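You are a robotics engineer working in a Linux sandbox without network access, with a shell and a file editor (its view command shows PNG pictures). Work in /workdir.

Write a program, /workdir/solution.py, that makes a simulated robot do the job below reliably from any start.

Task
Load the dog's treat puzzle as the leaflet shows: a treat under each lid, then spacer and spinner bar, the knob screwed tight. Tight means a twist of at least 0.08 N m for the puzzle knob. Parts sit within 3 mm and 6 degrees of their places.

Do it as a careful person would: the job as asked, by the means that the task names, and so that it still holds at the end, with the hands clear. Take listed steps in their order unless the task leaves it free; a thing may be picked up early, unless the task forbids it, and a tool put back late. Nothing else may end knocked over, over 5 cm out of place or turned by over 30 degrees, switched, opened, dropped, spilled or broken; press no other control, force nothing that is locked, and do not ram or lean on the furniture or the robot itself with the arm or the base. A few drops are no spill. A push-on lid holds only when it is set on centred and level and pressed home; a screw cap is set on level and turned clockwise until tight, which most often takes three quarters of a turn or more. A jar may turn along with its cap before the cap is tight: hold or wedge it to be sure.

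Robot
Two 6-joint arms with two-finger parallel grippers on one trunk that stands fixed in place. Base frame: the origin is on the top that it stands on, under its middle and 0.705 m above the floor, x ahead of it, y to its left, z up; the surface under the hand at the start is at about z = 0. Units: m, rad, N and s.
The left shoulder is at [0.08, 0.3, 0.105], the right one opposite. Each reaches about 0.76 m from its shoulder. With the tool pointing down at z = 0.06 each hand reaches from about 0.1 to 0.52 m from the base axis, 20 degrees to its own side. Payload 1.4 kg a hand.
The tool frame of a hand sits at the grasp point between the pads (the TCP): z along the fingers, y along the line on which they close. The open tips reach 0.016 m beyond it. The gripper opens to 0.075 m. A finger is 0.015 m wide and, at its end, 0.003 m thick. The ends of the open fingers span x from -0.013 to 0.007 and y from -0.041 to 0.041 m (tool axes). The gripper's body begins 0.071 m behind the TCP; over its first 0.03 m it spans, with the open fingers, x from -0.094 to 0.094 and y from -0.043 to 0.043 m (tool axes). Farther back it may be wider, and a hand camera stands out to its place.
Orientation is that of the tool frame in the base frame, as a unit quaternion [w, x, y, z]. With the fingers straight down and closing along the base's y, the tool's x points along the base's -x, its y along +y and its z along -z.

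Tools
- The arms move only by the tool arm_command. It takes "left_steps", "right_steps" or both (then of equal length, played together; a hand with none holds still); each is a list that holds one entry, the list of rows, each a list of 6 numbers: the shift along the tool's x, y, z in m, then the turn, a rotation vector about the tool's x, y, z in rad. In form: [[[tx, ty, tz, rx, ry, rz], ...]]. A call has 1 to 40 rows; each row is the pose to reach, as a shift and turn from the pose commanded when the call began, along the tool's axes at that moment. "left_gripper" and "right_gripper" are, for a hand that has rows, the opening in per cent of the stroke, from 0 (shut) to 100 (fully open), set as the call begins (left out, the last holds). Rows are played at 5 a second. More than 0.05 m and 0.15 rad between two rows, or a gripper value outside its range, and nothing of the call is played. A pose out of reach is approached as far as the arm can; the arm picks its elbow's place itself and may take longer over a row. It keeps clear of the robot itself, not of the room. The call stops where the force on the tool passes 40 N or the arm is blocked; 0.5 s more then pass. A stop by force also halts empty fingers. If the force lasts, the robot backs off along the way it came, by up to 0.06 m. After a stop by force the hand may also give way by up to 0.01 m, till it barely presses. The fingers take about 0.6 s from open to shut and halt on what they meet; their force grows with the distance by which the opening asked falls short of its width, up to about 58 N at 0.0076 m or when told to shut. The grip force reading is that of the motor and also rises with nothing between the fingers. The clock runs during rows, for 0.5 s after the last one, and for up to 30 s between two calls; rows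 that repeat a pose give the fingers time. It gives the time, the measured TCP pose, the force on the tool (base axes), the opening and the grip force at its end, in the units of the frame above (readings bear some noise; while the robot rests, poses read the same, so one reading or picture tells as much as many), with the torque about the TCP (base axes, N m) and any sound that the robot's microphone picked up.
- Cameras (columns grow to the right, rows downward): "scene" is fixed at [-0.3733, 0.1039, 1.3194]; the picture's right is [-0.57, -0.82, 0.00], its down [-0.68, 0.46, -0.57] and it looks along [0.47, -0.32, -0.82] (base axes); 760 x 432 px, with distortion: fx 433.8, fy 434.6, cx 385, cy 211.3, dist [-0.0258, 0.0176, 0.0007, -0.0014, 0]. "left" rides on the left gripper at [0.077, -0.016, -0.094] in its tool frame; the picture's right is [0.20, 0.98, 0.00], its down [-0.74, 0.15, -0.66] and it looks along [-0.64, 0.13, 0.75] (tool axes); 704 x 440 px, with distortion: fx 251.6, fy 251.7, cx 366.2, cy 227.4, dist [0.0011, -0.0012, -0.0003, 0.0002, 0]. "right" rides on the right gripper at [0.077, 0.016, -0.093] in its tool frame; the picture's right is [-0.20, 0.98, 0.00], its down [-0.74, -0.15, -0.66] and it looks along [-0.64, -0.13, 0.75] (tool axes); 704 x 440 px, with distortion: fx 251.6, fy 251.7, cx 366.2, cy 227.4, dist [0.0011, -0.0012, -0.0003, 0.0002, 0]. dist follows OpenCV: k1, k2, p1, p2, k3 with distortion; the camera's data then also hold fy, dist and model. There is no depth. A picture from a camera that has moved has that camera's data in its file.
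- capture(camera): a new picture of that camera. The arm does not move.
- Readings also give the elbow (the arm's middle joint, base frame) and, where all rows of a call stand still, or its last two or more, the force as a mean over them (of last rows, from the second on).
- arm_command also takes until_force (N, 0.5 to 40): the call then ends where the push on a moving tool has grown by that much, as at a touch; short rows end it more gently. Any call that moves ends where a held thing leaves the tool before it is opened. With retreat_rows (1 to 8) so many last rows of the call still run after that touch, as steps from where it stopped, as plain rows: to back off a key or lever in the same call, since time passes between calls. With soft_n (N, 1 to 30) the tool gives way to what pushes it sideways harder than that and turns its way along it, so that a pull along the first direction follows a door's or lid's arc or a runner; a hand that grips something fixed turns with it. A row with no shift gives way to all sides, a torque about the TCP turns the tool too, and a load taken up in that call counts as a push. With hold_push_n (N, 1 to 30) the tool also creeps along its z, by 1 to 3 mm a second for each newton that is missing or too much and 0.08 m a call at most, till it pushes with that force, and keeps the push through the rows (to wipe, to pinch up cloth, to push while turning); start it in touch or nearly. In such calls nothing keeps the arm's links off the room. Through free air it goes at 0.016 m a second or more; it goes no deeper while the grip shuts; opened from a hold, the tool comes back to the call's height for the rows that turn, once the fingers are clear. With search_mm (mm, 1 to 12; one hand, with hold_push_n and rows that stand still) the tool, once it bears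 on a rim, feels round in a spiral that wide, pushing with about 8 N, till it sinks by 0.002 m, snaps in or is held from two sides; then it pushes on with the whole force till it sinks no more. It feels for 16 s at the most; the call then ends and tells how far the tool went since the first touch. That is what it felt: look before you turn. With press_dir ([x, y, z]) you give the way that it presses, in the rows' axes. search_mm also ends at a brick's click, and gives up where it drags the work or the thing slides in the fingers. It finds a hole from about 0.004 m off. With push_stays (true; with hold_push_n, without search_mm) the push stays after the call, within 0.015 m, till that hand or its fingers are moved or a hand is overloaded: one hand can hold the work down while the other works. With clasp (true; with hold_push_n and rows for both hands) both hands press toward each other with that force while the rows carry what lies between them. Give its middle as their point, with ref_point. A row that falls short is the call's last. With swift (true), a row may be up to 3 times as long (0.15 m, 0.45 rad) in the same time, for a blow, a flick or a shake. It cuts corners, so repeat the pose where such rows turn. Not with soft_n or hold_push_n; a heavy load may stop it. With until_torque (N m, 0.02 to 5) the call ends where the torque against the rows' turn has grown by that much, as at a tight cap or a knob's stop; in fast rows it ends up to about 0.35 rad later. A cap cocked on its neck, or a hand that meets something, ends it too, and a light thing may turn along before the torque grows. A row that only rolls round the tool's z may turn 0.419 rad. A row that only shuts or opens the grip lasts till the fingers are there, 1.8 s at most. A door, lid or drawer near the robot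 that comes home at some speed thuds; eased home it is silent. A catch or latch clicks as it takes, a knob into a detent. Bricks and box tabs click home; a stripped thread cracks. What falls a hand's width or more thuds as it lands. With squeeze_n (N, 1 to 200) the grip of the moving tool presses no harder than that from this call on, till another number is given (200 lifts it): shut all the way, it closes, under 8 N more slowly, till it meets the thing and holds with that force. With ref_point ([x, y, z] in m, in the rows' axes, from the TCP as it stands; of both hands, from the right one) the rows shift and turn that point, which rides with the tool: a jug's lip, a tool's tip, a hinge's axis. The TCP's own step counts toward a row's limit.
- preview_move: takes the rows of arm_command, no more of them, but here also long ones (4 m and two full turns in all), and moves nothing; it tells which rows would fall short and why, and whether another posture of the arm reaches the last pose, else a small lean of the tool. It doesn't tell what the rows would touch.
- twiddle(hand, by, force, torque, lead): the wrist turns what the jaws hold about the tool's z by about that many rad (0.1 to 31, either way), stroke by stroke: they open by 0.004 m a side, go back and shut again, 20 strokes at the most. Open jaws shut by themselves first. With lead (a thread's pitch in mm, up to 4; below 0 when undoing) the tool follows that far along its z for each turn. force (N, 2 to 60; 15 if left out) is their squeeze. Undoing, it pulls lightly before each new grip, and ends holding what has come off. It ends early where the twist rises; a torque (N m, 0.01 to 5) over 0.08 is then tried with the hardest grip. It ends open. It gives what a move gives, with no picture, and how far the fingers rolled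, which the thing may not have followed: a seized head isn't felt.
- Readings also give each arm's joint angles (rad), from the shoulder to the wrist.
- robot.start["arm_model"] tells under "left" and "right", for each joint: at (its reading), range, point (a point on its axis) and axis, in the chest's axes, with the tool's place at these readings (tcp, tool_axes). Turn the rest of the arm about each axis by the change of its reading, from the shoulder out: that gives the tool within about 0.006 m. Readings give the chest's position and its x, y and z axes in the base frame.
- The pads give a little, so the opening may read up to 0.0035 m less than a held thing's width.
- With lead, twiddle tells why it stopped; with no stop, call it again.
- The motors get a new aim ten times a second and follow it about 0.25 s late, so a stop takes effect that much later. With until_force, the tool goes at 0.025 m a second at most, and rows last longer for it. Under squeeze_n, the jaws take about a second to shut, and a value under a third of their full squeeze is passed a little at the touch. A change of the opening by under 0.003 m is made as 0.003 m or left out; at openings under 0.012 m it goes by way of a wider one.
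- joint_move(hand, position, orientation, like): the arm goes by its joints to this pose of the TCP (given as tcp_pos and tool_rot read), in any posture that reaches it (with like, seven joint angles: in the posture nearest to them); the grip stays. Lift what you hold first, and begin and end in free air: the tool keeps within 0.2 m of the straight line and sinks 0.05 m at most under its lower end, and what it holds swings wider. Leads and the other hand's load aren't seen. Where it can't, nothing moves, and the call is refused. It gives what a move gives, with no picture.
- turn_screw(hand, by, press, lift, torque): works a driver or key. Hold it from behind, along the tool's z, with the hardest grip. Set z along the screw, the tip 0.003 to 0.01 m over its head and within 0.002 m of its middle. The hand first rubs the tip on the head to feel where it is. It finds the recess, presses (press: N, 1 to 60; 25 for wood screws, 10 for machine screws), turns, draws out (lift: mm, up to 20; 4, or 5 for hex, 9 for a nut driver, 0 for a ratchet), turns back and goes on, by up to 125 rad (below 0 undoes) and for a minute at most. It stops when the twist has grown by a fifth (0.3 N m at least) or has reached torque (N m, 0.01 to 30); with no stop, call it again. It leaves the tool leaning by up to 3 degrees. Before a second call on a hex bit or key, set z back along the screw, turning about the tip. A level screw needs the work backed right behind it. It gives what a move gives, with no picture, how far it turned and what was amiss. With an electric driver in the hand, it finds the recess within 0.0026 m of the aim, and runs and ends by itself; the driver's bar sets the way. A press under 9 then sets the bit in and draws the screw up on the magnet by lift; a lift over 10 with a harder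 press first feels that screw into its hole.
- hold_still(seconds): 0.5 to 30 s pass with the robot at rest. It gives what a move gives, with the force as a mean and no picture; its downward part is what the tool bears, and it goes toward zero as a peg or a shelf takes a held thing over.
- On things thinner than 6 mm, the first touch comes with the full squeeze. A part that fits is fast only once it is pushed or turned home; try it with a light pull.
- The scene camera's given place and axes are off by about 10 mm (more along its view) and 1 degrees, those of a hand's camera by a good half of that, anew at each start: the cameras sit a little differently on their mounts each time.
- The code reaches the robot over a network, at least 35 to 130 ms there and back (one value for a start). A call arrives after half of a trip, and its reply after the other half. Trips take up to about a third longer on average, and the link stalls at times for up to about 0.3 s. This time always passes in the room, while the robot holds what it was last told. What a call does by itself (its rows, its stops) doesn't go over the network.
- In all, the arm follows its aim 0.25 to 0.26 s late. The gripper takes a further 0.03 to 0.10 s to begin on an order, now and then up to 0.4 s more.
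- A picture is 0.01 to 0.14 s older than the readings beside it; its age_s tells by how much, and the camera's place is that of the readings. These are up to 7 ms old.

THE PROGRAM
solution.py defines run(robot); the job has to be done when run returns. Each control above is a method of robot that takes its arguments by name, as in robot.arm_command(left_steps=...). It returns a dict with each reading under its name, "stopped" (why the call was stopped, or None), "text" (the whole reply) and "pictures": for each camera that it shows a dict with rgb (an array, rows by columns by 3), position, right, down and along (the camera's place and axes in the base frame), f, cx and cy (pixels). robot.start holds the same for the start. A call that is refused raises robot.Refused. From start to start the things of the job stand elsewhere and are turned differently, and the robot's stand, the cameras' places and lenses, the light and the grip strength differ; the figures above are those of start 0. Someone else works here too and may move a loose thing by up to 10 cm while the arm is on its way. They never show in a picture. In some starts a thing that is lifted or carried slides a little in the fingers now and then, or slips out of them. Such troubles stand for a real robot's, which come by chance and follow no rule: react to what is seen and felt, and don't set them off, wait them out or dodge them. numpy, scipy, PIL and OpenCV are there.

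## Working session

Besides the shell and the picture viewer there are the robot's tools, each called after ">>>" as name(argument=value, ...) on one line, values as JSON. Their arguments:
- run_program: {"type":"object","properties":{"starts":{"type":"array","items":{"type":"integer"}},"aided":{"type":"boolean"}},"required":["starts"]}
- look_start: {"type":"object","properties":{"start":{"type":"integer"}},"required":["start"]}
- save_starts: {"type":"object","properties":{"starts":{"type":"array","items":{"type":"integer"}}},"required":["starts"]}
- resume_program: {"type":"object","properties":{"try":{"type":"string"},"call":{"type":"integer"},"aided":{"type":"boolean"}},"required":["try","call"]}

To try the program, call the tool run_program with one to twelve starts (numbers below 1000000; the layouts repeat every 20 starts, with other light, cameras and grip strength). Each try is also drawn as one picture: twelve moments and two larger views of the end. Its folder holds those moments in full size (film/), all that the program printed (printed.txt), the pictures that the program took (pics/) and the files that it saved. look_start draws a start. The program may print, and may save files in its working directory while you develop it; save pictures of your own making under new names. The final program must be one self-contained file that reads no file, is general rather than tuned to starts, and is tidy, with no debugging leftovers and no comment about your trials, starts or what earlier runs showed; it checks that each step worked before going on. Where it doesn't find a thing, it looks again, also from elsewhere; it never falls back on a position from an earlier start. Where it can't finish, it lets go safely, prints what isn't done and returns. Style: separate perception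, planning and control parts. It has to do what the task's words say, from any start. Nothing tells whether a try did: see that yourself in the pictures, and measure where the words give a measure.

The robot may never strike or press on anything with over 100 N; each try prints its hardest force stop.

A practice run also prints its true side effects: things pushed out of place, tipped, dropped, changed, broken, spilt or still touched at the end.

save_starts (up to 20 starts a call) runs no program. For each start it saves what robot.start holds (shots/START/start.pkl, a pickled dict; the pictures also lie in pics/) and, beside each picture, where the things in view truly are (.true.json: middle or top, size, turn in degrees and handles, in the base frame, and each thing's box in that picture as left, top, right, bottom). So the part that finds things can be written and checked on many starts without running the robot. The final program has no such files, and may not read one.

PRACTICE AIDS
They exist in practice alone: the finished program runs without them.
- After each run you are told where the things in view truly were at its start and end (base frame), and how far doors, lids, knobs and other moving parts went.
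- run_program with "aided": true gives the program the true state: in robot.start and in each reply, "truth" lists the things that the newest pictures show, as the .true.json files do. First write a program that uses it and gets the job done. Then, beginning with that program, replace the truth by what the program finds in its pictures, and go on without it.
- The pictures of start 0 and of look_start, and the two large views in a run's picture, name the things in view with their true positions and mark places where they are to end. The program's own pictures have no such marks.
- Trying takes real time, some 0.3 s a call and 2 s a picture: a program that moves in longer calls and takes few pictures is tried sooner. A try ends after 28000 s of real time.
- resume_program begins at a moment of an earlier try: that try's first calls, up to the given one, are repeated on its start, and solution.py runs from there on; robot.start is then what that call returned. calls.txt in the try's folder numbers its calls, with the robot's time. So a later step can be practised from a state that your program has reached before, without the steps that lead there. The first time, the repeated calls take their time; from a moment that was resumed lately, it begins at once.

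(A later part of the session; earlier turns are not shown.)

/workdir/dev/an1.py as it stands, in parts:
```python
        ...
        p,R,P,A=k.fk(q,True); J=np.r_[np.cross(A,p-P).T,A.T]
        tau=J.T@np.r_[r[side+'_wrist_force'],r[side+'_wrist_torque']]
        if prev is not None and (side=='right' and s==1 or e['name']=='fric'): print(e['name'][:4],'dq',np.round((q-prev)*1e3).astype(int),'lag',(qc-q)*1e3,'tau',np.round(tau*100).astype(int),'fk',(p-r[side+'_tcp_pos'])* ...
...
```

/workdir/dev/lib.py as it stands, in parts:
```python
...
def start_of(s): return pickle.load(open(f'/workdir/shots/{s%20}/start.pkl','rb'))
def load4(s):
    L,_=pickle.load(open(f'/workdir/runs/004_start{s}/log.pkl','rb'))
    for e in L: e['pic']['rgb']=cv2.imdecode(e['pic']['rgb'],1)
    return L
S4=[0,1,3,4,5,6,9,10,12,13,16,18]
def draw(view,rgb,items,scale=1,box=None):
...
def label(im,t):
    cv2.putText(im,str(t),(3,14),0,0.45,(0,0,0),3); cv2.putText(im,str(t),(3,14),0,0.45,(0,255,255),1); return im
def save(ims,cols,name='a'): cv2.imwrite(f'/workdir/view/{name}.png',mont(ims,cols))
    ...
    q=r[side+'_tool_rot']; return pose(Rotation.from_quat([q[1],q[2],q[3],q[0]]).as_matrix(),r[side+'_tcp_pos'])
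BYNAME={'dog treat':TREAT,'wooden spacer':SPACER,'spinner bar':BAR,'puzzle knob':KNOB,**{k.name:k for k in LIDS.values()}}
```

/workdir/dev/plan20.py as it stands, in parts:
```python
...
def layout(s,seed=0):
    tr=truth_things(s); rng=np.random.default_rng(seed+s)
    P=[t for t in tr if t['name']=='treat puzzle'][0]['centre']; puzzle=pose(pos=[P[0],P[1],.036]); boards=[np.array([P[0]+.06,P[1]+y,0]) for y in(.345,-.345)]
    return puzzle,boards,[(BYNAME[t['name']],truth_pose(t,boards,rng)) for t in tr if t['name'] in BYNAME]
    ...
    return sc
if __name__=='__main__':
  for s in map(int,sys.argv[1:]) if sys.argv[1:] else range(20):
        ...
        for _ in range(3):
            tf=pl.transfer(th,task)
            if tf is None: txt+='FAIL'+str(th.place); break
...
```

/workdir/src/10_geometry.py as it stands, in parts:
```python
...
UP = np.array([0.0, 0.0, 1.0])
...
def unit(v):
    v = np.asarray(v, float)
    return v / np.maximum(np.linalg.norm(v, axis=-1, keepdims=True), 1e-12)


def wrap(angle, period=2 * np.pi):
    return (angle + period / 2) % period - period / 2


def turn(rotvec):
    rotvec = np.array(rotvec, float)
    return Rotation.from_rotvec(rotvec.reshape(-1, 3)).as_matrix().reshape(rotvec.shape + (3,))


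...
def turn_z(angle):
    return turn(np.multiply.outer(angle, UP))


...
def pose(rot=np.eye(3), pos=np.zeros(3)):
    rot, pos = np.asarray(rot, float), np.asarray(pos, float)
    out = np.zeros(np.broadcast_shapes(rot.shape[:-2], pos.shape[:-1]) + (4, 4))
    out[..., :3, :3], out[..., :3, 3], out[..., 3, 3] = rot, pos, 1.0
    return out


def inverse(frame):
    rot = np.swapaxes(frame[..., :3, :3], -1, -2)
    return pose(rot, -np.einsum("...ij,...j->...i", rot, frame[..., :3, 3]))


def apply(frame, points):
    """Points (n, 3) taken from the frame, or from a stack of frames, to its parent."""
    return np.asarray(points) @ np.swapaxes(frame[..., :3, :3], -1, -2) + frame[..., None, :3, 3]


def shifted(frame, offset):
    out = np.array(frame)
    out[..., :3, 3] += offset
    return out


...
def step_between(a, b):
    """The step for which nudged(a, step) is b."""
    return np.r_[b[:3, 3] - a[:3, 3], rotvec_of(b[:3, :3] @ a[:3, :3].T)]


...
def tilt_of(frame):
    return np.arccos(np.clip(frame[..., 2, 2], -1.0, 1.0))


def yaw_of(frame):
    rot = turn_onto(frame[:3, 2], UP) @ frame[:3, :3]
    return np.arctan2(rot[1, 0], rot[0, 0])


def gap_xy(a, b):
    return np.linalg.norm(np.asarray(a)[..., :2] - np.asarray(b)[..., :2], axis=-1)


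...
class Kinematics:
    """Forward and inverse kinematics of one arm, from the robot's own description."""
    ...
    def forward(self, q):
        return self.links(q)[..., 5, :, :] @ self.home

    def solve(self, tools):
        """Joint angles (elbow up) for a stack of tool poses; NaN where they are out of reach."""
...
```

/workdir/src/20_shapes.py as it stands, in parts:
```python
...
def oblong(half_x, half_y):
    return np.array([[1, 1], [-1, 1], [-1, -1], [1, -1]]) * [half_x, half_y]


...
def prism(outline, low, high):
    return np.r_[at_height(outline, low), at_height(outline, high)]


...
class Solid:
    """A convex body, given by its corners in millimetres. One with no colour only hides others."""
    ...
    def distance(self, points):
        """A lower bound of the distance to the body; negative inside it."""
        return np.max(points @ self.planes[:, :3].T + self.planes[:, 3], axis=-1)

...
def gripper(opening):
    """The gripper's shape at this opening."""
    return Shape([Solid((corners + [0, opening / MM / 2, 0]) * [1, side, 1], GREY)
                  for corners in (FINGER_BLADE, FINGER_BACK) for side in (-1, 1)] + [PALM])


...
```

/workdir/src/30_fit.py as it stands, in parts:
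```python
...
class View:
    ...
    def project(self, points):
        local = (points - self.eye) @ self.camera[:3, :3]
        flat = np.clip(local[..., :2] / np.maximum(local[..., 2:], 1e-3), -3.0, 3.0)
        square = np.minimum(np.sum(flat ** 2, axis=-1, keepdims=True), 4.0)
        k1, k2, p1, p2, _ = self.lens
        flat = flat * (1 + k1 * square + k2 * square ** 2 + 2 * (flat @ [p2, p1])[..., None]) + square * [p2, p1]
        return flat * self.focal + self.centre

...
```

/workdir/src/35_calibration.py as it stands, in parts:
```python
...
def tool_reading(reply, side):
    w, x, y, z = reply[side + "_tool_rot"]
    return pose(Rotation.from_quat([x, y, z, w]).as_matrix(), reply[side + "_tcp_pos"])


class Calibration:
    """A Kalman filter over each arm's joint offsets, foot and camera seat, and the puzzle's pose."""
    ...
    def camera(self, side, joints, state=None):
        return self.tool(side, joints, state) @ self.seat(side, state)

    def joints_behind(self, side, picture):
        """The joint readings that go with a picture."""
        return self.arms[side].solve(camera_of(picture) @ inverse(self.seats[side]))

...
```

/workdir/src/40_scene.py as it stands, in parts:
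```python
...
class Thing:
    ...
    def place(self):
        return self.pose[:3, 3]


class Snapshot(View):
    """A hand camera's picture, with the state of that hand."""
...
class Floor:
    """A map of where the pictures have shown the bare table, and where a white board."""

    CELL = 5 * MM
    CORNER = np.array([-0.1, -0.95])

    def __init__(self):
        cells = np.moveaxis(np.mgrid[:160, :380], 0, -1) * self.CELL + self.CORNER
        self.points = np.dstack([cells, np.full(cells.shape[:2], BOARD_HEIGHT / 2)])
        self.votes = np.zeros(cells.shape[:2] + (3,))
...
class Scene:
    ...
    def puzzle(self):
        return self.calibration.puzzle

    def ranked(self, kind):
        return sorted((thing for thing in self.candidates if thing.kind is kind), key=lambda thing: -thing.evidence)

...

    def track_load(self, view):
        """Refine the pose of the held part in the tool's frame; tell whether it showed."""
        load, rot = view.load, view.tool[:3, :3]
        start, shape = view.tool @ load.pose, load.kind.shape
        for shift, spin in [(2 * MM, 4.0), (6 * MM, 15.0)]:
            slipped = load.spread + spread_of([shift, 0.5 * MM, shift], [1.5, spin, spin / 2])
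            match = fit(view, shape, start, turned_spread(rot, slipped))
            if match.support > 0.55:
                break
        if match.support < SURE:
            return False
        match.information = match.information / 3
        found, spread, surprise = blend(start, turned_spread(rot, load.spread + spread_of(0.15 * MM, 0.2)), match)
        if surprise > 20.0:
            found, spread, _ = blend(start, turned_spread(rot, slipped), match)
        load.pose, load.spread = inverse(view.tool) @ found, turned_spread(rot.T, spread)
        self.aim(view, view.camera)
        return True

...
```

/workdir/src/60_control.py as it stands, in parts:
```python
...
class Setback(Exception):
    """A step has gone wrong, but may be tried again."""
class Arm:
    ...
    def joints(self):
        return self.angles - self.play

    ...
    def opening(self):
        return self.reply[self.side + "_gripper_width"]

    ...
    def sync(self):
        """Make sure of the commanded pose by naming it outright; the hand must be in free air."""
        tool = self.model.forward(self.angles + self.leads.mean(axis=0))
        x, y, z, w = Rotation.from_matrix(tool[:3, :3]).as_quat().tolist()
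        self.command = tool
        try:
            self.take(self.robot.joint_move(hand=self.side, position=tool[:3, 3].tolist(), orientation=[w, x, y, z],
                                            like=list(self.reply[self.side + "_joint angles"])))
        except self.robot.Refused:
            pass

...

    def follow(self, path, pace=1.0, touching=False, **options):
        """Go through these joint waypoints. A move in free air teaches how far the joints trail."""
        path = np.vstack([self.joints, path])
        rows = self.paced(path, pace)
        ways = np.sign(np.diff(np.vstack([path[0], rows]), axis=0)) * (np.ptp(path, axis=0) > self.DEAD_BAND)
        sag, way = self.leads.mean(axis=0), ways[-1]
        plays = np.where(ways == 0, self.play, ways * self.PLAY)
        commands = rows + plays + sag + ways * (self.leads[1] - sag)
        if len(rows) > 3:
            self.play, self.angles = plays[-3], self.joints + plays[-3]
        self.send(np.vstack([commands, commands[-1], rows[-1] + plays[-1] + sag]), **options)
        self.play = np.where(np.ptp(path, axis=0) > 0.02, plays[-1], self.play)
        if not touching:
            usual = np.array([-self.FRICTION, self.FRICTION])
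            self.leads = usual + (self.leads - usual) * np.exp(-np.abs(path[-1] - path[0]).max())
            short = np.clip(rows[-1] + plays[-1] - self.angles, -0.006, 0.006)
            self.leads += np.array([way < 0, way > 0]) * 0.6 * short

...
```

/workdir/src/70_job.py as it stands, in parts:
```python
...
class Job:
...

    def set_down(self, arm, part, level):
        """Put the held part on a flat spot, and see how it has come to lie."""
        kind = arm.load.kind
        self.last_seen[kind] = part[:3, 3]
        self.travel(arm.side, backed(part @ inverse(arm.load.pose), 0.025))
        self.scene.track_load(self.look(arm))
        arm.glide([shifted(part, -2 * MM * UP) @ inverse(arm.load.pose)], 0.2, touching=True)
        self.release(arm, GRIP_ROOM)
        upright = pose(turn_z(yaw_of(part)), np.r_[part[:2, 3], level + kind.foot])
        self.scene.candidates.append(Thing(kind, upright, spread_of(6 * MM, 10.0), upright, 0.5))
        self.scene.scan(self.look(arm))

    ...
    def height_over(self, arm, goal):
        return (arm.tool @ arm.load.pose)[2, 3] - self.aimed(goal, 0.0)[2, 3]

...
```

```bash
cd /workdir && cat > dev/fake.py <<'E'
"""crude offline stand-in for the robot, to catch Python bugs"""
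from plan20 import *
def lab2rgb(sat,hue,L):
    k=(L+16)/100; lab=np.array([[[L,sat*k*np.cos(np.radians(hue)),sat*k*np.sin(np.radians(hue))]]],np.float32)
    return np.clip(cv2.cvtColor(lab,cv2.COLOR_Lab2RGB)[0,0],0,1)
PAINT={BEECH:lab2rgb(38,86,78),DOWEL:lab2rgb(40,82,72),RED:lab2rgb(85,31,48),BLUE:lab2rgb(70,-79,42),GREEN:lab2rgb(62,145,55),YELLOW:lab2rgb(70,94,80),
 ORANGE:lab2rgb(70,62,65),BROWN:lab2rgb(56,42,35),BLACK:lab2rgb(2,0,15),GREY:lab2rgb(2,0,25),STEEL:lab2rgb(3,0,60),WHITE:lab2rgb(2,0,85),TABLE:lab2rgb(50,60,58),None:lab2rgb(3,0,30)}
class Refused(Exception): pass
class Fake:
    Refused=Refused
    def __init__(s,start,slip=0,move=0):
        s.rng=np.random.default_rng(start); s.start=dict(start_of(start)); s.puzzle,s.boards,things=layout(start)
        s.things=[dict(kind=k,pose=T,held=None) for k,T in things]; s.t=0; s.n=0; s.slip=slip; s.move=move
        s.cal=Calibration(s.start); s.cal.state=s.rng.normal(size=42)*np.sqrt(np.diag(s.cal.spread))*0.8
        s.cmd={k:tool_reading(s.start,k) for k in SIDES}; s.q={k:s.cal.arms[k].solve(s.cmd[k]) for k in SIDES}; s.open={k:.075 for k in SIDES}
        s.leaf=s.puzzle.copy(); s.cpu=time.process_time(); s.compute=0; s.npic=0
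    def tool(s,k): return s.cal.tool(k,s.q[k])
    def pose_of(s,th): return th['pose'] if th['held'] is None else s.tool(th['held'])@th['pose']
    def tick(s):
        d=time.process_time()-s.cpu; s.compute+=d; s.t+=min(d,30)+.1; s.n+=1
    def reply(s,stopped=None):
        r=dict(stopped=stopped,text='',time=s.t,pictures={},truth=s.truth())
        for k in SIDES:
            T=s.cal.arms[k].forward(s.q[k]); x,y,z,w=Rotation.from_matrix(T[:3,:3]).as_quat()
            r.update({k+'_tcp_pos':np.round(T[:3,3],4),k+'_tool_rot':np.round([w,x,y,z],3),k+'_gripper_width':s.open[k],k+'_finger_force':5.,k+'_wrist_force':np.zeros(3),k+'_wrist_torque':np.zeros(3),k+'_joint angles':np.insert(s.q[k],2,0)})
        s.cpu=time.process_time(); return r
    def truth(s):
        inv={v:k for k,v in BYNAME.items()}; out=[dict(name='treat puzzle',centre=list(s.puzzle[:2,3])+[.049],yaw=0,tilt=0)]
        for th in s.things:
            T=s.pose_of(th); out.append(dict(name=inv[th['kind']],centre=list(T[:3,3]),yaw=np.degrees(yaw_of(T)),tilt=np.degrees(tilt_of(T))))
        return out
    def floor(s,p): return .009*any(np.all(abs(p[:2]-b[:2])<[.17,.1225]) for b in s.boards)
    def rest_z(s,th,T):
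        k=th['kind']; L=inverse(s.puzzle)@T; p=L[:3,3]
        if np.any(abs(p[:2])>[.1,.12]): return s.floor(T[:3,3])+k.foot
        for task in leaflet_steps():
            if task.kind is k:
                d=gap_xy(p,task.place[:3,3]); tol=.008 if k is TREAT else .0017 if k in LIDS.values() else .0011
                if d<tol: return .036+task.place[2,3]+(task.entry if k is KNOB else 0)
                if d<.012 and k not in (TREAT,KNOB): return .036+task.place[2,3]+task.entry
        return .036+k.foot
    def go(s,k,T):
        s.cmd[k]=T; q=s.cal.arms[k].solve(T)
        if np.isnan(q).any(): return
        D=Arm.FRICTION*.9; new=np.clip(s.q[k],q-D,q+D); old=s.q[k]; s.q[k]=new
        for th in s.things:
            if th['held']==k:
                P=s.pose_of(th)
                if tilt_of(P)<.2:
                    low=s.rest_z(th,P); was=(s.cal.tool(k,old)@th['pose'])[2,3]
                    if P[2,3]<low and was>low-.002: s.q[k]=s.cal.joints(k,shifted(s.tool(k),(low-P[2,3])*UP))
    def drop(s,th):
        T=s.pose_of(th); th['held']=None; T=pose(turn_z(yaw_of(T)) if tilt_of(T)<1 else np.eye(3),T[:3,3].copy()); T[2,3]=s.rest_z(th,T); th['pose']=T
    def fingers(s,k,w):
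        held=[t for t in s.things if t['held']==k]
        if held:
            if w>held[0]['kind'].width: s.drop(held[0]); s.open[k]=w
            return
        for th in s.things:
            L=inverse(s.tool(k))@th['pose']; g=apply(L,[th['kind'].hold*UP])[0]
            if th['held'] is None and w<th['kind'].width<s.open[k]+.002 and abs(g[0])<.012 and abs(g[1])<s.open[k]/2 and -.01<g[2]<.024:
                L[1,3]-=g[1]; th['pose'],th['held']=L,k; s.open[k]=th['kind'].width-.001; return
        s.open[k]=w
    def arm_command(s,**a):
        s.tick(); stopped=None
        for k in SIDES:
            if k+'_steps' not in a: continue
            rows=np.array(a[k+'_steps'][0]); assert 1<=len(rows)<=40 and np.isfinite(rows).all(); json.dumps(a)
            Ts=pose(turn(rows[:,3:]),rows[:,:3])
            for A,B in zip([np.eye(4),*Ts],Ts):
                d=np.linalg.norm(step_between(A,B).reshape(2,3),axis=1)
                if d[0]>.05 or d[1]>.15: raise Refused('row too long %s'%d)
            if k+'_gripper' in a: s.fingers(k,a[k+'_gripper']*.00075)
            for T in s.cmd[k]@Ts:
                s.go(k,T); s.t+=.2
                for th in s.things:
                    if th['held']==k and s.rng.random()<s.slip/60 and s.tool(k)[2,3]>.06:
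                        s.drop(th); s.open[k]=0.; stopped='the held thing left the tool'; print('   FAKE slip',th['kind'].name,th['pose'][:3,3])
                if stopped: break
            s.q[k]=s.q[k]+s.rng.normal(size=6)*.0007*(np.abs(rows).max()>0)
            if s.rng.random()<s.move/40:
                c=[t for t in s.things if t['held'] is None and np.any(abs(t['pose'][:2,3]-s.puzzle[:2,3])>[.11,.13])]
                if c:
                    th=min(c,key=lambda t:gap_xy(t['pose'][:3,3],s.tool(k)[:3,3])); T=shifted(th['pose'],np.r_[s.rng.uniform(-.07,.07,2),0])
                    if np.any(abs(T[:2,3]-s.puzzle[:2,3])>[.15,.17]) and s.tool(k)[2,3]>.08: th['pose']=T; s.drop(th); print('   FAKE moved',th['kind'].name)
        s.t+=.5; return s.reply(stopped)
    def joint_move(s,hand,position,orientation,like=None):
        s.tick(); w,x,y,z=orientation; s.go(hand,pose(Rotation.from_quat([x,y,z,w]).as_matrix(),position)); s.t+=1.2; return s.reply()
    def hold_still(s,seconds): s.tick(); s.t+=seconds; return s.reply()
    def preview_move(s,**a): s.tick(); r=s.reply(); r['text']='every row is in reach'; return r
    def twiddle(s,hand,by,**a):
        s.tick(); s.t+=20
        for th in s.things:
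            if th['held']==hand or (th['kind'] is KNOB and gap_xy(th['pose'][:3,3],s.tool(hand)[:3,3])<.01):
                s.drop(th)
                if gap_xy(th['pose'][:3,3],s.puzzle[:3,3])<.002: th['pose'][2,3]=.036+.056
        s.open[hand]=.036; r=s.reply(); r['text']='twiddle: the twist rose'; return r
    def capture(s,camera):
        s.tick(); k=camera; p=dict(s.start['pictures'][k]); T=s.cal.arms[k].forward(s.q[k])@s.cal.seats[k]; s.npic+=1
        p.update(position=T[:3,3],right=T[:3,0],down=T[:3,1],along=T[:3,2],rgb=s.render(k,p)); out=dict(pictures={k:p},truth=s.truth()); s.cpu=time.process_time(); return out
    def render(s,k,p):
        C=s.cal.camera(k,s.q[k]); H,W=p['rgb'].shape[:2]; v,u=np.mgrid[:H,:W]
        rays=(np.dstack([(u-p['cx'])/p['f'],(v-p['cy'])/p['fy'],np.ones((H,W))])@C[:3,:3].T).astype(np.float32); eye=C[:3,3]
        z=np.where(rays[...,2]<-1e-3,-eye[2]/np.minimum(rays[...,2],-1e-3),9.); hit=eye+rays*z[...,None]
        im=(PAINT[TABLE]*(1+.05*np.sin(hit[...,:1]*300)*np.sin(hit[...,1:2]*20))).astype(np.float32); im[z>=9]=.5
        items=[(Solid(prism(oblong(170,122.5),0,9),WHITE),pose(pos=b),None) for b in s.boards]+[(Solid(LEAFLET.corners/MM,WHITE),s.leaf,None),(BLOCK,s.puzzle,None),(POST,s.puzzle,None)]
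        items+=[(so,s.pose_of(th),th['kind']) for th in s.things for so in th['kind'].shape.solids]+[(so,s.tool(k),None) for so in gripper(round(s.open[k],3)).solids[:4]]+[(so,np.eye(4),None) for so in STAND]
        def cast(so,e,r):
            a=so.planes@np.r_[e,1]; b=r@so.planes[:,:3].T.astype(np.float32); t=-a.astype(np.float32)/np.where(abs(b)<1e-9,1e-9,b)
            tin=np.where(b<0,t,-1); tout=np.where(b<0,99,t); return tin.max(-1),tout.min(-1),tin.argmax(-1),tout.argmin(-1)
        for so,T,kind in items:
            c=apply(inverse(C)@T,so.corners)
            if c[:,2].max()<.01: continue
            if c[:,2].min()>.005:
                px=c[:,:2]/c[:,2:]*p['f']+[p['cx'],p['cy']]; lo=np.clip(px.min(0)-2,0,[W,H]).astype(int); hi=np.clip(px.max(0)+2,0,[W,H]).astype(int)
            else: lo,hi=(0,0),(W,H)
            w=np.s_[lo[1]:hi[1],lo[0]:hi[0]]
            if rays[w].size==0: continue
            e=apply(inverse(T),[eye])[0]; r=rays[w]@T[:3,:3].astype(np.float32); tin,tout,f,_=cast(so,e,r); m=(tin<tout)&(tin>0)&(tin<z[w])
            col=PAINT[BEECH if so is BLOCK else so.colour]*(.82+.18*(so.planes[:,:3]@T[:3,:3].T@unit([-.3,.4,1])))[f][...,None]; loc=e+r*tin[...,None]
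            if so is BLOCK:
                for task in leaflet_steps()[:4]:
                    mm=m&(loc[...,2]>-1e-4)&(gap_xy(loc,task.place[:3,3])<.04); mm[mm]=task.cavity.distance(loc[mm])<0
                    _,o,_,_=cast(task.cavity,e,r[mm]); tin[mm]=np.minimum(o,(-.03-e[2])/r[mm][:,2]); col[mm]*=.5
            if kind in (SPACER,BAR): col[(np.hypot(loc[...,0],loc[...,1])<.0045)]*=.4
            im[w][m]=col[m]; z[w][m]=tin[m]
        return np.clip(cv2.GaussianBlur(im,(0,0),.7)*255+s.rng.normal(size=im.shape)*1.5,0,255).astype(np.uint8)
if __name__=='__main__':
    import os
    exec(compile(open('/workdir/src/90_dev.py').read(),'/workdir/src/90_dev.py','exec')); os.makedirs('/tmp/fake%s'%sys.argv[1],exist_ok=True); os.chdir('/tmp/fake%s'%sys.argv[1])
    r=Fake(int(sys.argv[1]),*map(float,sys.argv[2:])); t0=time.time(); run(r)
    print('sim %.0f s, compute %.0f s, calls %d, pics %d, real %.0f'%(r.t,r.compute,r.n,r.npic,time.time()-t0))
    for th in r.things: T=inverse(r.puzzle)@r.pose_of(th); print(th['kind'].name,T[:3,3]*1e3,'yaw %.0f'%np.degrees(yaw_of(T)),end='; ')
E
cat > src/90_dev.py <<'E'


# ---- development wrapper (not part of the final program) ----
import pickle, traceback, io, time as _time
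ONLY = None
LOG = []
NAMES = {'treat': 'dog treat', 'spacer': 'wooden spacer', 'knob': 'puzzle knob'}
class Rec:
    def __init__(s, robot):
        s.r, s.start, s.Refused, s.n, s.t, s.truth, s.cpu = robot, robot.start, robot.Refused, 0, 0.0, [], _time.process_time()
        s.spent = 0.0
    def __getattr__(s, name):
        def call(**a):
            s.n += 1; s.spent += _time.process_time() - s.cpu
            try: r = getattr(s.r, name)(**a)
            except s.Refused as e:
                say('REFUSED', name, e); LOG.append(dict(ev='refused', n=s.n, name=name, args=a, why=str(e))); raise
            k = {x: y for x, y in r.items() if x != 'pictures'}
            k['pictures'] = {c: {x: y for x, y in p.items() if x != 'rgb'} for c, p in r.get('pictures', {}).items()}
            LOG.append(dict(ev='call', n=s.n, name=name, args=a, reply=k))
            s.t = r.get('time', s.t)
            if name == 'capture': s.truth = r.get('truth', [])
            if r.get('stopped'): say('STOPPED', name, r['stopped'])
            if name == 'twiddle' or 'search_mm' in a: say(name, r['text'][:420].replace('\n', ' | '))
            s.cpu = _time.process_time()
            return r
        return call
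REC = None
def say(*a): print('%3d %3.0fs' % (REC.n, REC.t), *a)
def mm(v): return '[' + ' '.join('%.1f' % (1e3 * x) for x in v) + ']'
def dg(v): return '[' + ' '.join('%.1f' % np.degrees(x) for x in np.atleast_1d(v)) + ']'
def off_truth(kind, frame):
    c = [t for t in REC.truth if t['name'] == NAMES.get(kind.name, kind.name)]
    if not c: return 'no truth'
    t = min(c, key=lambda t: np.linalg.norm(np.array(t['centre']) - frame[:3, 3]))
    return 'err %s yaw %s tilt %.0f/%s' % (mm(frame[:3, 3] - t['centre']), dg(wrap(yaw_of(frame) - np.radians(t['yaw']), 2 * np.pi / kind.turns)) if kind.turns else '-', np.degrees(tilt_of(frame)), round(t.get('tilt', 0)))
def hook(cls, name, after=None, before=None):
    f = getattr(cls, name, None)
    if f is None: return
    def g(*a, **k):
        if before: before(*a, **k)
        r = f(*a, **k)
        if after: after(r, *a, **k)
        return r
    setattr(cls, name, g)
def _look(v, job, arm, *a, **k):
    v.n = REC.n
    LOG.append(dict(ev='look', n=REC.n, side=arm.side, camera=v.camera, tool=v.tool, joints=v.joints, opening=v.opening, located=v.located, puzzle=job.scene.puzzle, trim=arm.trim,
                    load=v.load and (v.load.kind.name, v.load.pose), fitted=[(k.name, p) for k, p in job.scene.fitted], stage=job.scene.stage, truth=REC.truth))
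def _track(ok, sc, v, *a, **k):
    LOG.append(dict(ev='load', n=REC.n, ok=ok, kind=v.load.kind.name, pose=v.load.pose, spread=v.load.spread))
    P = inverse(sc.puzzle) @ v.tool @ v.load.pose
    say('  load', ok, 'loc', v.located, 'hand', mm(v.load.pose[:3, 3]), 'puz', mm(P[:3, 3]), 'tilt', dg(tilt_of(P)), 'w %.1f' % (v.opening * 1e3), off_truth(v.load.kind, v.tool @ v.load.pose))
def _puz(sc):
    t = [t for t in REC.truth if t['name'] == 'treat puzzle']
    return 'puzzle %s %s' % (mm(sc.puzzle[:3, 3]), dg(yaw_of(sc.puzzle))) + (' true %s %s' % (t[0]['centre'][:2], t[0]['yaw']) if t else '')
def _survey(_, job):
    say('surveyed', _puz(job.scene))
    for k in KINDS: say('   ', k.name, [(mm(t.place), round(float(t.evidence), 2)) for t in job.scene.ranked(k)[:job.scene.missing[k] + 1]])
def _setback(s, *a): Exception.__init__(s, *a); say('SETBACK', *a)
def _follow(_, arm, path, *a, **k):
    goal = np.atleast_2d(path)[-1]
    LOG.append(dict(ev='follow', n=REC.n, side=arm.side, goal=goal, got=arm.joints, angles=arm.angles, leads=arm.leads.copy(), touching=k.get('touching', False)))
def _transfer(p, pl, th, task):
    say('  plan', p and (p.side, round(float(p.cost), 1), 'lean', dg(np.arccos(min(1, -p.tool[2, 2]))), 'relay' if p.level is not None else ''), mm(th.place), 'ev %.2f' % th.evidence, off_truth(th.kind, th.pose))
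def _measure(m, sc, v, kind, place, *a):
    say('  measured', kind.name, 'sup %.2f share %.2f' % (m.support, m.share), mm(step_between(place, m.pose)[:3]), dg(step_between(place, m.pose)[3:]), off_truth(kind, sc.puzzle @ m.pose), _puz(sc))
hook(Job, 'look', _look); hook(Scene, 'track_load', _track); hook(Job, 'survey', _survey); hook(Arm, 'follow', _follow); hook(Planner, 'transfer', _transfer); hook(Scene, 'measure', _measure)
hook(Job, 'do', before=lambda job, task: say('== TASK', task.name))
hook(Arm, 'grip', lambda _, arm, *a: say('  grip w %.1f f %.1f' % (arm.opening * 1e3, arm.reply[arm.side + '_finger_force'])))
hook(Job, 'lower', lambda _, job, arm, goal, h, *a, **k: say('  lowered to %.1f of %.1f' % (1e3 * job.height_over(arm, goal), 1e3 * h), 'F', arm.reply[arm.side + '_wrist_force']))
hook(Job, 'look_at', before=lambda job, p, d, *a: say('  look_at', mm(p), d))
hook(Job, 'set_down', before=lambda job, arm, p, l: say('  set_down', mm(p[:3, 3]), dg(tilt_of(p))))
Setback.__init__ = _setback
_run, _steps = run, leaflet_steps
def leaflet_steps(): return [t for t in _steps() if ONLY is None or any(o in t.name for o in ONLY)]
def run(robot):
    global REC
    REC = Rec(robot)
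    try: _run(REC)
    except Exception: print(traceback.format_exc())
    say('END compute %.0f s' % REC.spent)
    start = {k: v for k, v in robot.start.items() if k != 'pictures'}
    start['pictures'] = {c: {x: y for x, y in p.items() if x != 'rgb'} for c, p in robot.start['pictures'].items()}
    pickle.dump((start, LOG), open('log.pkl', 'wb'))
    print(' ' * 1500)
E
cd dev && timeout 560 python fake.py 0 2>&1 | cut -c1-220 | head -120
```

```text
 39  53s   look_at [315.2 -161.2 36.2] 0.3
 41  59s surveyed puzzle [315.3 -161.0 36.2] [-0.0] true [np.float64(0.317), np.float64(-0.16)] 0
 41  59s     treat [('[333.0 -458.0 18.0]', 0.84), ('[369.9 -414.4 18.0]', 0.83), ('[225.7 -441.1 18.0]', 0.82), ('[233.8 -509.4 18.0]', 0.79)]
 41  59s     triangular lid [('[176.6 156.1 22.7]', 0.77), ('[208.5 150.6 26.4]', 0.23)]
 41  59s     hexagonal lid [('[559.0 228.5 23.2]', 0.68)]
 41  59s     round lid [('[397.2 125.9 26.4]', 0.73)]
 41  59s     square lid [('[318.1 241.5 26.2]', 0.76)]
 41  59s     spacer [('[362.6 -328.9 18.0]', 0.74), ('[428.6 103.7 17.5]', 0.37)]
 41  59s     spinner bar [('[462.3 308.0 15.1]', 0.63), ('[273.0 -357.4 5.8]', 0.43)]
 41  59s     knob [('[353.6 -630.7 16.9]', 0.76), ('[82.0 -193.8 13.9]', 0.43)]
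 41  59s == TASK treat in the hexagonal well
 41  59s   look_at [333.0 -458.0 18.0] 0.18
 44  72s   plan ('right', 0.4, 'lean', '[0.0]', '') [332.7 -456.5 17.8] ev 0.91 err [-1.3 0.5 -0.2] yaw [0.5] tilt 0/0
 46  75s   plan ('right', 0.1, 'lean', '[0.0]', '') [332.9 -457.3 17.8] ev 0.92 err [-1.1 -0.3 -0.2] yaw [-0.0] tilt 0/0
 49  79s   grip w 18.0 f 5.0
 51  81s   load True loc False hand [0.1 -0.1 13.9] puz [17.1 -296.4 32.2] tilt [0.1] w 18.0 err [-1.0 -0.3 -1.3] yaw [0.2] tilt 0/0
 53  86s   load True loc True hand [0.1 -0.1 14.0] puz [50.3 -61.9 21.6] tilt [0.0] w 18.0 err [-1.2 -0.6 -0.9] yaw [-0.1] tilt 0/0
 55  87s   load True loc True hand [0.1 -0.1 14.0] puz [49.1 -62.5 13.5] tilt [0.1] w 18.0 err [-1.1 -0.5 -1.0] yaw [-0.1] tilt 0/0
 56  89s   lowered to 14.0 of 13.9 F [0. 0. 0.]
 59  92s   measured treat sup 0.88 share 1.00 [-0.5 1.9 -0.9] [0.4 -2.4 0.7] err [-1.2 -0.3 -0.8] yaw [0.2] tilt 2/0 puzzle [315.2 -160.4 36.2] [0.1] true [np.float64(0.317), np.float64(-0.16)] 0
 59  92s == TASK treat in the triangular well
 59  92s   plan ('right', 0.5, 'lean', '[0.0]', '') [370.7 -414.1 17.7] ev 0.96 err [-0.3 -0.1 -0.3] yaw [0.2] tilt 0/0
 61  95s   plan ('right', 0.1, 'lean', '[0.0]', '') [370.1 -414.6 17.8] ev 0.94 err [-0.9 -0.6 -0.2] yaw [0.0] tilt 0/0
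 64  99s   grip w 18.0 f 5.0
 66 101s   load True loc False hand [1.1 -0.2 14.5] puz [54.5 -254.6 31.7] tilt [0.1] w 18.0 err [-1.0 -0.9 -1.0] yaw [0.1] tilt 0/0
 68 106s   load True loc True hand [1.1 -0.2 14.5] puz [43.2 62.8 21.9] tilt [0.1] w 18.0 err [-1.0 -0.5 -1.1] yaw [0.0] tilt 0/0
 70 107s   load True loc True hand [1.1 -0.2 14.5] puz [44.9 61.6 12.9] tilt [0.1] w 18.0 err [-1.0 -0.4 -1.1] yaw [-0.0] tilt 0/0
 71 109s   lowered to 20.5 of 20.3 F [0. 0. 0.]
 74 112s   measured treat sup 0.59 share 1.00 [-1.8 2.1 -1.3] [0.0 -0.8 0.4] err [-0.9 -0.8 -1.0] yaw [0.0] tilt 1/0 puzzle [315.5 -160.6 36.2] [-0.0] true [np.float64(0.317), np.float64(-0.16)] 0
 74 112s == TASK treat in the square well
 74 112s   plan ('right', 0.5, 'lean', '[0.0]', '') [225.1 -441.0 17.9] ev 0.93 err [-1.9 -1.0 -0.1] yaw [0.3] tilt 0/0
 76 115s   plan ('right', 0.1, 'lean', '[0.0]', '') [226.4 -440.4 17.9] ev 0.93 err [-0.6 -0.4 -0.1] yaw [-0.2] tilt 0/0
 80 120s   grip w 18.0 f 5.0
 82 122s   load True loc False hand [1.5 -0.1 15.4] puz [-89.9 -281.4 31.6] tilt [0.1] w 18.0 err [-0.7 -0.7 -1.1] yaw [-0.0] tilt 0/0
 84 126s   load True loc True hand [1.6 -0.1 15.5] puz [-49.7 -61.8 21.5] tilt [0.0] w 18.0 err [-1.1 -0.6 -0.8] yaw [-0.1] tilt 0/0
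 86 127s   load True loc True hand [1.5 -0.1 15.5] puz [-50.2 -62.0 13.4] tilt [0.1] w 18.0 err [-1.1 -0.6 -0.9] yaw [-0.2] tilt 0/0
 87 129s   lowered to 8.9 of 9.1 F [0. 0. 0.]
 90 132s   measured treat sup 0.68 share 1.00 [-1.0 1.4 -1.5] [-0.0 -2.1 0.7] err [-0.9 -0.5 -1.3] yaw [0.1] tilt 2/0 puzzle [315.3 -160.4 36.2] [0.0] true [np.float64(0.317), np.float64(-0.16)] 0
 90 132s == TASK treat in the round well
 90 132s   plan ('right', 0.5, 'lean', '[0.0]', '') [234.8 -508.9 17.9] ev 0.93 err [-0.2 -0.9 -0.1] yaw [0.6] tilt 0/0
 92 136s   plan ('right', 0.1, 'lean', '[0.0]', '') [234.7 -508.5 17.8] ev 0.93 err [-0.3 -0.5 -0.2] yaw [0.0] tilt 0/0
 95 139s   grip w 18.0 f 5.0
 97 141s   load True loc False hand [-1.0 -0.1 14.4] puz [-80.1 -348.8 31.9] tilt [0.1] w 18.0 err [-0.1 -0.8 -1.3] yaw [-0.2] tilt 0/0
 99 148s   load True loc True hand [-0.9 -0.1 14.4] puz [-50.1 62.8 21.7] tilt [0.2] w 18.0 err [-1.6 0.4 -1.1] yaw [-0.2] tilt 0/0
101 149s   load True loc True hand [-0.9 -0.2 14.5] puz [-49.3 61.8 13.5] tilt [0.1] w 18.0 err [-1.7 0.5 -1.1] yaw [-0.3] tilt 0/0
102 151s   lowered to 11.4 of 11.3 F [0. 0. 0.]
105 154s   measured treat sup 0.89 share 1.00 [-1.5 0.8 -0.7] [-0.5 -0.2 0.5] err [-2.0 0.0 -0.4] yaw [-0.2] tilt 1/0 puzzle [315.1 -160.2 36.2] [0.1] true [np.float64(0.317), np.float64(-0.16)] 0
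105 154s == TASK hexagonal lid
105 154s   look_at [559.0 228.5 23.2] 0.18
108 163s   plan ('left', 4.8, 'lean', '[16.2]', 'relay') [556.9 229.4 23.5] ev 0.84 err [-2.1 0.4 0.5] yaw [0.1] tilt 20/20
115 168s   plan ('left', 4.7, 'lean', '[16.3]', 'relay') [556.5 226.7 23.3] ev 0.88 err [-2.5 -2.3 0.3] yaw [-0.2] tilt 20/20
124 175s   grip w 17.0 f 5.0
131 179s   load True loc False hand [4.2 0.1 12.7] puz [227.3 388.6 37.0] tilt [19.8] w 17.0 err [-2.6 0.2 0.7] yaw [-0.1] tilt 20/20
131 179s   set_down [280.0 20.0 17.5] [0.0]
133 184s   load True loc False hand [4.2 0.0 12.7] puz [-45.2 189.9 1.7] tilt [0.0] w 17.0 err [-1.7 -1.5 0.4] yaw [-0.0] tilt 0/0
142 191s   plan ('right', 0.5, 'lean', '[0.0]', '') [282.0 21.7 17.6] ev 0.83 err [-2.0 -0.6 0.1] yaw [0.2] tilt 0/0
145 199s   plan ('right', 0.1, 'lean', '[0.0]', '') [282.3 21.4 17.6] ev 0.92 err [-1.7 -0.8 0.1] yaw [0.0] tilt 0/0
149 205s   grip w 17.0 f 5.0
151 206s   load True loc True hand [-0.5 0.0 14.4] puz [-34.3 184.3 31.1] tilt [0.1] w 17.0 err [-1.5 -0.8 0.0] yaw [-0.2] tilt 0/0
153 211s   load True loc True hand [-0.5 0.0 14.4] puz [49.1 -62.3 29.9] tilt [0.3] w 17.0 err [-1.9 -0.8 0.1] yaw [-0.1] tilt 0/0
155 212s   load True loc True hand [-0.5 0.0 14.4] puz [49.8 -62.2 20.5] tilt [0.2] w 17.0 err [-1.9 -0.9 0.1] yaw [-0.1] tilt 0/0
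156 214s   lowered to 0.3 of 0.0 F [0. 0. 0.]
157 215s   lowered to -2.3 of -2.5 F [0. 0. 0.]
158 215s   load True loc True hand [-0.6 0.0 14.4] puz [50.2 -63.7 6.0] tilt [0.1] w 17.0 err [-1.8 -0.8 0.1] yaw [-0.1] tilt 0/0
161 218s   measured hexagonal lid sup 0.93 share 0.99 [1.1 -1.5 7.7] [-0.2 -0.1 -0.1] err [-1.2 -0.5 -1.2] yaw [-0.1] tilt 0/0 puzzle [315.1 -160.7 36.2] [-0.0] true [np.float64(0.317), np.float64(-0.16)] 0
161 218s == TASK triangular lid
161 218s   look_at [177.9 155.2 21.7] 0.18
164 224s   plan ('right', 1.2, 'lean', '[14.6]', '') [176.7 156.3 22.3] ev 0.88 err [-2.3 -0.7 2.3] yaw [-0.1] tilt 21/21
168 235s   plan ('right', 0.8, 'lean', '[16.9]', '') [178.7 154.8 21.5] ev 0.87 err [-0.3 -2.2 1.5] yaw [-0.1] tilt 21/21
172 241s   grip w 17.0 f 5.0
179 245s   load True loc False hand [2.3 0.1 15.8] puz [-151.0 311.1 31.6] tilt [20.5] w 17.0 err [-0.2 -1.7 0.3] yaw [0.0] tilt 21/21
181 251s   load True loc True hand [2.4 0.1 15.7] puz [45.4 61.6 29.8] tilt [0.1] w 17.0 err [-2.1 -1.0 0.5] yaw [0.0] tilt 0/1
183 253s   load True loc True hand [2.5 0.1 15.7] puz [44.4 62.1 21.0] tilt [0.1] w 17.0 err [-2.0 -1.1 0.5] yaw [0.1] tilt 0/1
184 255s   lowered to 0.2 of 0.0 F [0. 0. 0.]
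185 256s   lowered to -0.1 of -2.5 F [0. 0. 0.]
186 256s   load True loc True hand [2.4 0.0 15.8] puz [45.3 62.4 8.7] tilt [0.2] w 17.0 err [-1.8 -1.3 0.5] yaw [0.0] tilt 0/0
189 259s   measured triangular lid sup 0.85 share 0.75 [0.8 0.5 0.0] [0.1 -0.8 -0.1] err [-1.5 -1.3 0.2] yaw [-0.1] tilt 1/0 puzzle [315.3 -161.0 36.2] [-0.2] true [np.float64(0.317), np.float64(-0.16)] 0
189 259s == TASK square lid
189 259s   look_at [318.9 244.0 26.3] 0.18
192 265s   plan ('left', 3.1, 'lean', '[30.0]', '') [315.9 244.5 26.2] ev 0.93 err [-1.1 0.5 -0.8] yaw [-0.0] tilt 0/0
199 271s   plan ('left', 2.7, 'lean', '[30.0]', '') [316.7 241.7 26.5] ev 0.92 err [-0.3 -2.3 -0.5] yaw [-0.2] tilt 0/0
203 276s   grip w 17.0 f 5.0
205 278s   load True loc False hand [3.0 0.2 12.6] puz [-21.4 416.9 34.4] tilt [0.3] w 17.0 err [-1.3 -1.9 0.1] yaw [-0.2] tilt 0/0
207 284s   load True loc True hand [3.1 0.2 12.4] puz [-48.9 -61.4 29.8] tilt [0.2] w 17.0 err [-1.3 -2.0 -0.7] yaw [-0.3] tilt 0/0
211 287s   load True loc True hand [3.2 0.2 12.3] puz [-52.9 -62.7 22.1] tilt [0.0] w 17.0 err [-1.3 -1.8 -0.7] yaw [-0.2] tilt 0/0
219 292s   load True loc True hand [3.3 0.2 12.2] puz [-47.2 -60.9 20.6] tilt [0.2] w 17.0 err [-1.4 -1.7 -0.6] yaw [-0.2] tilt 0/0
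228 298s   load True loc True hand [3.3 0.2 12.2] puz [-49.0 -61.6 20.6] tilt [0.1] w 17.0 err [-1.4 -1.8 -0.6] yaw [-0.2] tilt 0/0
229 300s   lowered to 8.4 of 0.0 F [0. 0. 0.]
235 302s   load True loc True hand [3.3 0.2 12.1] puz [-53.6 -62.9 16.0] tilt [0.6] w 17.0 err [-1.3 -1.7 -0.5] yaw [-0.2] tilt 1/1
242 305s   load True loc True hand [3.3 0.2 12.1] puz [-54.2 -63.4 20.1] tilt [0.6] w 17.0 err [-1.3 -1.7 -0.5] yaw [-0.2] tilt 1/1
244 306s   load True loc True hand [3.3 0.2 12.1] puz [-47.1 -60.9 21.9] tilt [0.2] w 17.0 err [-1.4 -1.7 -0.5] yaw [-0.2] tilt 0/0
253 312s   load True loc True hand [3.3 0.2 12.1] puz [-54.2 -62.2 19.8] tilt [0.5] w 17.0 err [-1.3 -1.7 -0.5] yaw [-0.3] tilt 1/1
260 316s   load True loc True hand [3.3 0.2 12.1] puz [-46.7 -60.6 21.2] tilt [0.2] w 17.0 err [-1.4 -1.7 -0.5] yaw [-0.2] tilt 0/0
264 319s   load True loc True hand [3.3 0.2 12.1] puz [-50.5 -62.1 20.7] tilt [0.1] w 17.0 err [-1.4 -1.8 -0.6] yaw [-0.2] tilt 0/0
265 321s   lowered to 0.1 of 0.0 F [0. 0. 0.]
266 322s   lowered to -2.0 of -2.5 F [0. 0. 0.]
272 324s   load True loc False hand [3.4 0.2 12.1] puz [-51.4 -62.8 6.7] tilt [0.2] w 17.0 err [0.2 -1.1 -0.7] yaw [0.0] tilt 0/0
275 327s   measured square lid sup 0.20 share 0.62 [-1.8 -0.6 0.3] [-0.7 -1.7 0.7] err [0.0 -0.9 -8.5] yaw [0.8] tilt 2/0 puzzle [315.4 -161.5 36.2] [-0.3] true [np.float64(0.317), np.float64(-0.16)] 0
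275 327s == TASK round lid
275 327s   look_at [396.6 126.2 26.5] 0.18
277 331s   plan ('left', 0.5, 'lean', '[6.0]', '') [397.2 129.7 26.3] ev 0.94 err [0.2 -0.3 -0.7] yaw - tilt 0/0
279 333s   plan ('left', 0.5, 'lean', '[6.0]', '') [395.8 127.9 26.3] ev 0.96 err [-1.2 -2.1 -0.7] yaw - tilt 0/0
283 338s   grip w 17.0 f 5.0
285 340s   load True loc False hand [0.3 0.2 13.8] puz [76.5 294.2 41.1] tilt [0.1] w 17.0 err [-1.8 -2.1 -0.5] yaw - tilt 0/0
287 344s   load True loc True hand [0.4 0.3 13.5] puz [-50.1 57.5 30.7] tilt [0.3] w 17.0 err [-1.8 -4.9 -0.4] yaw - tilt 0/0
289 346s   load True loc True hand [0.3 0.6 13.3] puz [-50.0 61.1 21.1] tilt [0.1] w 17.0 err [-2.0 -5.4 -0.4] yaw - tilt 0/0
291 347s   load True loc True hand [0.3 0.7 13.2] puz [-50.2 61.8 21.0] tilt [0.2] w 17.0 err [-2.0 -5.3 -0.4] yaw - tilt 0/0
292 349s   lowered to 8.3 of 0.0 F [0. 0. 0.]
298 351s   load True loc True hand [0.2 0.8 13.1] puz [-50.0 62.1 16.9] tilt [0.2] w 17.0 err [-2.1 -5.1 -0.3] yaw - tilt 0/0
300 353s   load True loc True hand [0.2 0.9 13.1] puz [-50.0 62.2 20.8] tilt [0.4] w 17.0 err [-2.0 -4.6 -0.3] yaw - tilt 0/0
301 354s   lowered to 7.7 of 0.0 F [0. 0. 0.]
302 354s   load True loc True hand [0.2 1.0 13.0] puz [-49.9 61.9 16.4] tilt [0.2] w 17.0 err [-2.0 -4.8 -0.3] yaw - tilt 0/0
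309 358s   load True loc True hand [0.2 1.0 13.0] puz [-50.1 62.2 20.0] tilt [0.3] w 17.0 err [-2.0 -4.5 -0.3] yaw - tilt 0/0
310 359s   lowered to 8.1 of 0.0 F [0. 0. 0.]
311 359s   load True loc True hand [0.2 1.1 13.0] puz [-49.9 62.0 16.7] tilt [0.1] w 17.0 err [-2.1 -4.7 -0.4] yaw - tilt 0/0
313 361s   load True loc True hand [0.2 1.1 12.9] puz [-49.6 62.5 19.9] tilt [0.3] w 17.0 err [-2.0 -4.4 -0.4] yaw - tilt 0/0
314 363s   lowered to 7.8 of 0.0 F [0. 0. 0.]
315 363s   load True loc True hand [0.2 1.1 12.9] puz [-49.6 62.3 16.7] tilt [0.1] w 17.0 err [-2.1 -4.6 -0.4] yaw - tilt 0/0
317 364s   load True loc True hand [0.2 1.1 12.9] puz [-49.1 62.8 20.4] tilt [0.2] w 17.0 err [-2.1 -4.4 -0.4] yaw - tilt 0/0
320 366s   load True loc True hand [0.2 1.1 12.9] puz [-52.0 60.9 21.9] tilt [0.2] w 17.0 err [-1.7 -3.9 0.0] yaw - tilt 0/1
```

```bash
cd /workdir/dev && python - <<'E'
from lib import *
L=load4(0); r=L[0]['r']; np.set_printoptions(precision=7); print(r['right_tool_rot'],r['right_tcp_pos'],r['right_joint angles'],r['right_gripper_width'],L[0]['pic']['position'],L[0]['pic']['right'])
k=Kinematics(start_of(0),'right')
E
cat > rv.py <<'E'
"""view logged looks: rv.py RUNDIR n1 n2 ... [-z zoom]"""
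from lib import *
import os
KN={k.name:k for k in KINDS}
def rundir(d):
    return d if d.startswith('/') else glob.glob('/workdir/runs/%s'%(d if 'start' in d else '%03d_start%s'%(int(d.split(':')[0]),d.split(':')[1])))[0]
def loadlog(d):
    start,L=pickle.load(open(rundir(d)+'/log.pkl','rb')); return start,L
def picture(d,L,n):
    c=[e for e in L if e['ev']=='call' and e['n']==n][0]; side=c['args']['camera']; p=dict(c['reply']['pictures'][side])
    p['rgb']=np.ascontiguousarray(cv2.imread('%s/pics/%03d_%s.png'%(rundir(d),n,side))[...,::-1]); return p
def logged(d,L,n):
    """view, look event, load (kind,pose) for the last look at or before call n"""
    e=[e for e in L if e['ev']=='look' and e['n']<=n][-1]; p=picture(d,L,e['n']); v=Snapshot(p,e['side'],e['joints'],e['opening'],None); v.camera,v.tool,v.rgb=e['camera'],e['tool'],p['rgb']
    load=e['load'] and (KN[e['load'][0]],e['load'][1])
    for x in L:
        if x['ev']=='load' and x['n']==e['n']: load=(KN[x['kind']],x['pose'])
    v.screens=[(gripper(v.opening),v.tool)]+([(load[0].shape,v.tool@load[1])] if load else [])+[(PUZZLE,e['puzzle'])]+[(KN[k].shape,e['puzzle']@T) for k,T in e['fitted']]
    return v,e,load
if __name__=='__main__':
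    a=sys.argv[1:]; z=1; raw='-r' in a; a=[x for x in a if x!='-r']
    if '-z' in a: i=a.index('-z'); z=float(a[i+1]); del a[i:i+2]
    ims=[]
    for x in a:
        if not x.isdigit(): d=x; start,L=loadlog(d); continue
        v,e,load=logged(d,L,int(x)); items=[] if raw else [(s,T,(0,255,0) if s is not (load and load[0].shape) else (255,0,255)) for s,T in v.screens]
        box=None
        if z>1: c=v.project(apply(v.tool,[[0,0,.02]]))[0]; box=(c[0]-250/z,c[1]-220/z,500/z,400/z)
        ims.append(label(draw(v,v.rgb,items,z,box),'%s #%d %s'%(d[-12:],e['n'],e['located'])))
    save(ims,2 if z==1 else 3)
E
sed -i "s#out=dict(pictures={k:p},truth=s.truth());#out=dict(pictures={k:p},truth=s.truth()); cv2.imwrite('pics/%03d_%s.png'%(s.n,k),p['rgb'][...,::-1]);#; s#os.makedirs('/tmp/fake%s'%sys.argv\[1\]#os.makedirs('/tmp/fake%s/pics'%sys.argv[1]#" fake.py; cat mont.py
```

```text
[0.2, 0.553, 0.797, -0.139] [0.1373, -0.5108, 0.2407] [-1.218, -0.356, 0.0, 1.669, 1.337, 1.571, -0.003] 0.075 [ 0.1128 -0.3992  0.2864] [0.9806 0.1721 0.0944]
import cv2, numpy as np, sys
def mont(ims, cols):
    h=max(i.shape[0] for i in ims); w=max(i.shape[1] for i in ims)
    rows=(len(ims)+cols-1)//cols
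    out=np.zeros((rows*h,cols*w,3),np.uint8)
    for k,i in enumerate(ims):
        out[(k//cols)*h:(k//cols)*h+i.shape[0],(k%cols)*w:(k%cols)*w+i.shape[1]]=i
    return out
```

```bash
cd /workdir/dev && python - <<'E'
from lib import *
for s in S4[:5]:
    L=load4(s); st=start_of(s); cal=Calibration(st)
    for side in SIDES:
        D=[];E=[];P=[]
        for e in L:
            if e['side']!=side: continue
            q=cal.joints_behind(side,e['pic']); r=np.array(e['r'][side+'_joint angles'])[Kinematics.JOINTS]; D.append(q-r); E.append(q-cal.arms[side].solve(tool_reading(e['r'],side)))
            P.append(cal.arms[side].forward(q)[:3,3]-e['r'][side+'_tcp_pos'])
        print(s,side,np.mean(D,0)*1e3,np.std(D,0)*1e3,'|',np.mean(E,0)*1e3,np.std(E,0)*1e3,'|',np.mean(P,0)*1e3,np.std(P,0)*1e3)
E
```

```text
0 left [ 0.08 -0.09  0.2   1.23 -0.98  0.24] [1.52 2.2  0.68 0.91 1.5  1.32] | [ 1.28 -0.86  0.91  0.08 -0.07  1.87] [2.28 2.4  0.67 1.02 1.95 2.06] | [-0.03 -0.21 -0.04] [0.28 0.37 0.21]
0 right [ 0.4   1.13 -0.43  0.75  0.9   0.21] [2.87 1.18 2.64 0.93 1.57 2.01] | [0.32 0.15 1.06 0.04 1.04 0.35] [2.06 1.42 2.86 0.62 1.12 0.85] | [-0.18  0.4  -0.23] [0.34 0.36 0.54]
1 left [ 0.88 -0.81  0.23 -1.18 -0.79  0.91] [1.07 0.82 1.36 0.84 1.64 0.57] | [ 0.31 -0.99  0.65 -1.22 -0.83  1.01] [0.92 1.08 0.85 1.82 1.56 1.37] | [-0.14  0.28  0.05] [0.54 0.41 0.19]
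1 right [ 1.68 -0.53  0.15 -0.32  1.4   2.26] [1.07 1.81 1.48 0.69 2.1  1.36] | [ 3.24 -0.11 -0.92  0.23  2.45  3.22] [1.38 1.93 1.06 0.7  2.47 1.67] | [-0.07  0.12  0.27] [0.4  0.31 0.19]
3 left [-0.85  1.76 -1.9  -0.07  1.07  0.31] [1.28 0.89 1.38 1.13 1.39 2.74] | [-0.79  1.51 -2.3   0.47  1.53  0.  ] [2.03 1.35 1.95 0.88 2.23 4.  ] | [-0.16  0.42  0.31] [0.25 0.61 0.28]
3 right [ 1.94 -0.01  1.1  -0.09  0.69  0.47] [1.96 0.8  0.65 0.94 1.54 0.95] | [2.5  0.09 0.69 0.6  0.67 0.84] [2.47 0.87 0.75 1.15 1.85 1.42] | [ 0.16  0.26 -0.19] [0.42 0.42 0.21]
4 left [-1.8  -1.41 -0.8   0.61 -1.05 -0.91] [2.8  1.31 1.6  0.75 1.35 2.31] | [-2.2  -1.05 -0.01 -0.48 -1.33 -1.51] [2.45 1.2  1.32 1.22 0.93 2.11] | [-0.42  0.19  0.16] [0.2  0.38 0.19]
4 right [-0.22  1.2  -0.6   0.74  0.43 -0.08] [1.48 1.14 0.68 0.42 0.81 1.51] | [ 0.23  1.04 -0.13  0.28  0.78  0.2 ] [0.58 0.83 0.47 0.49 0.98 0.79] | [-0.02 -0.12 -0.12] [0.23 0.22 0.06]
5 left [-1.79 -0.33  0.8  -0.11 -2.07 -0.72] [1.83 0.63 1.13 0.46 1.61 1.55] | [-2.06 -1.08  1.16  0.41 -1.75 -1.06] [2.81 0.82 0.76 0.89 2.44 2.29] | [-0.48 -0.   -0.1 ] [0.2  0.14 0.09]
5 right [ 1.38 -0.78  0.53  0.5   2.17  1.74] [1.17 1.07 0.69 1.19 0.99 1.81] | [ 1.52 -1.28  0.6  -0.32  1.86  2.07] [1.43 0.78 0.89 1.18 0.98 2.03] | [ 0.13 -0.    0.09] [0.26 0.4  0.17]
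```

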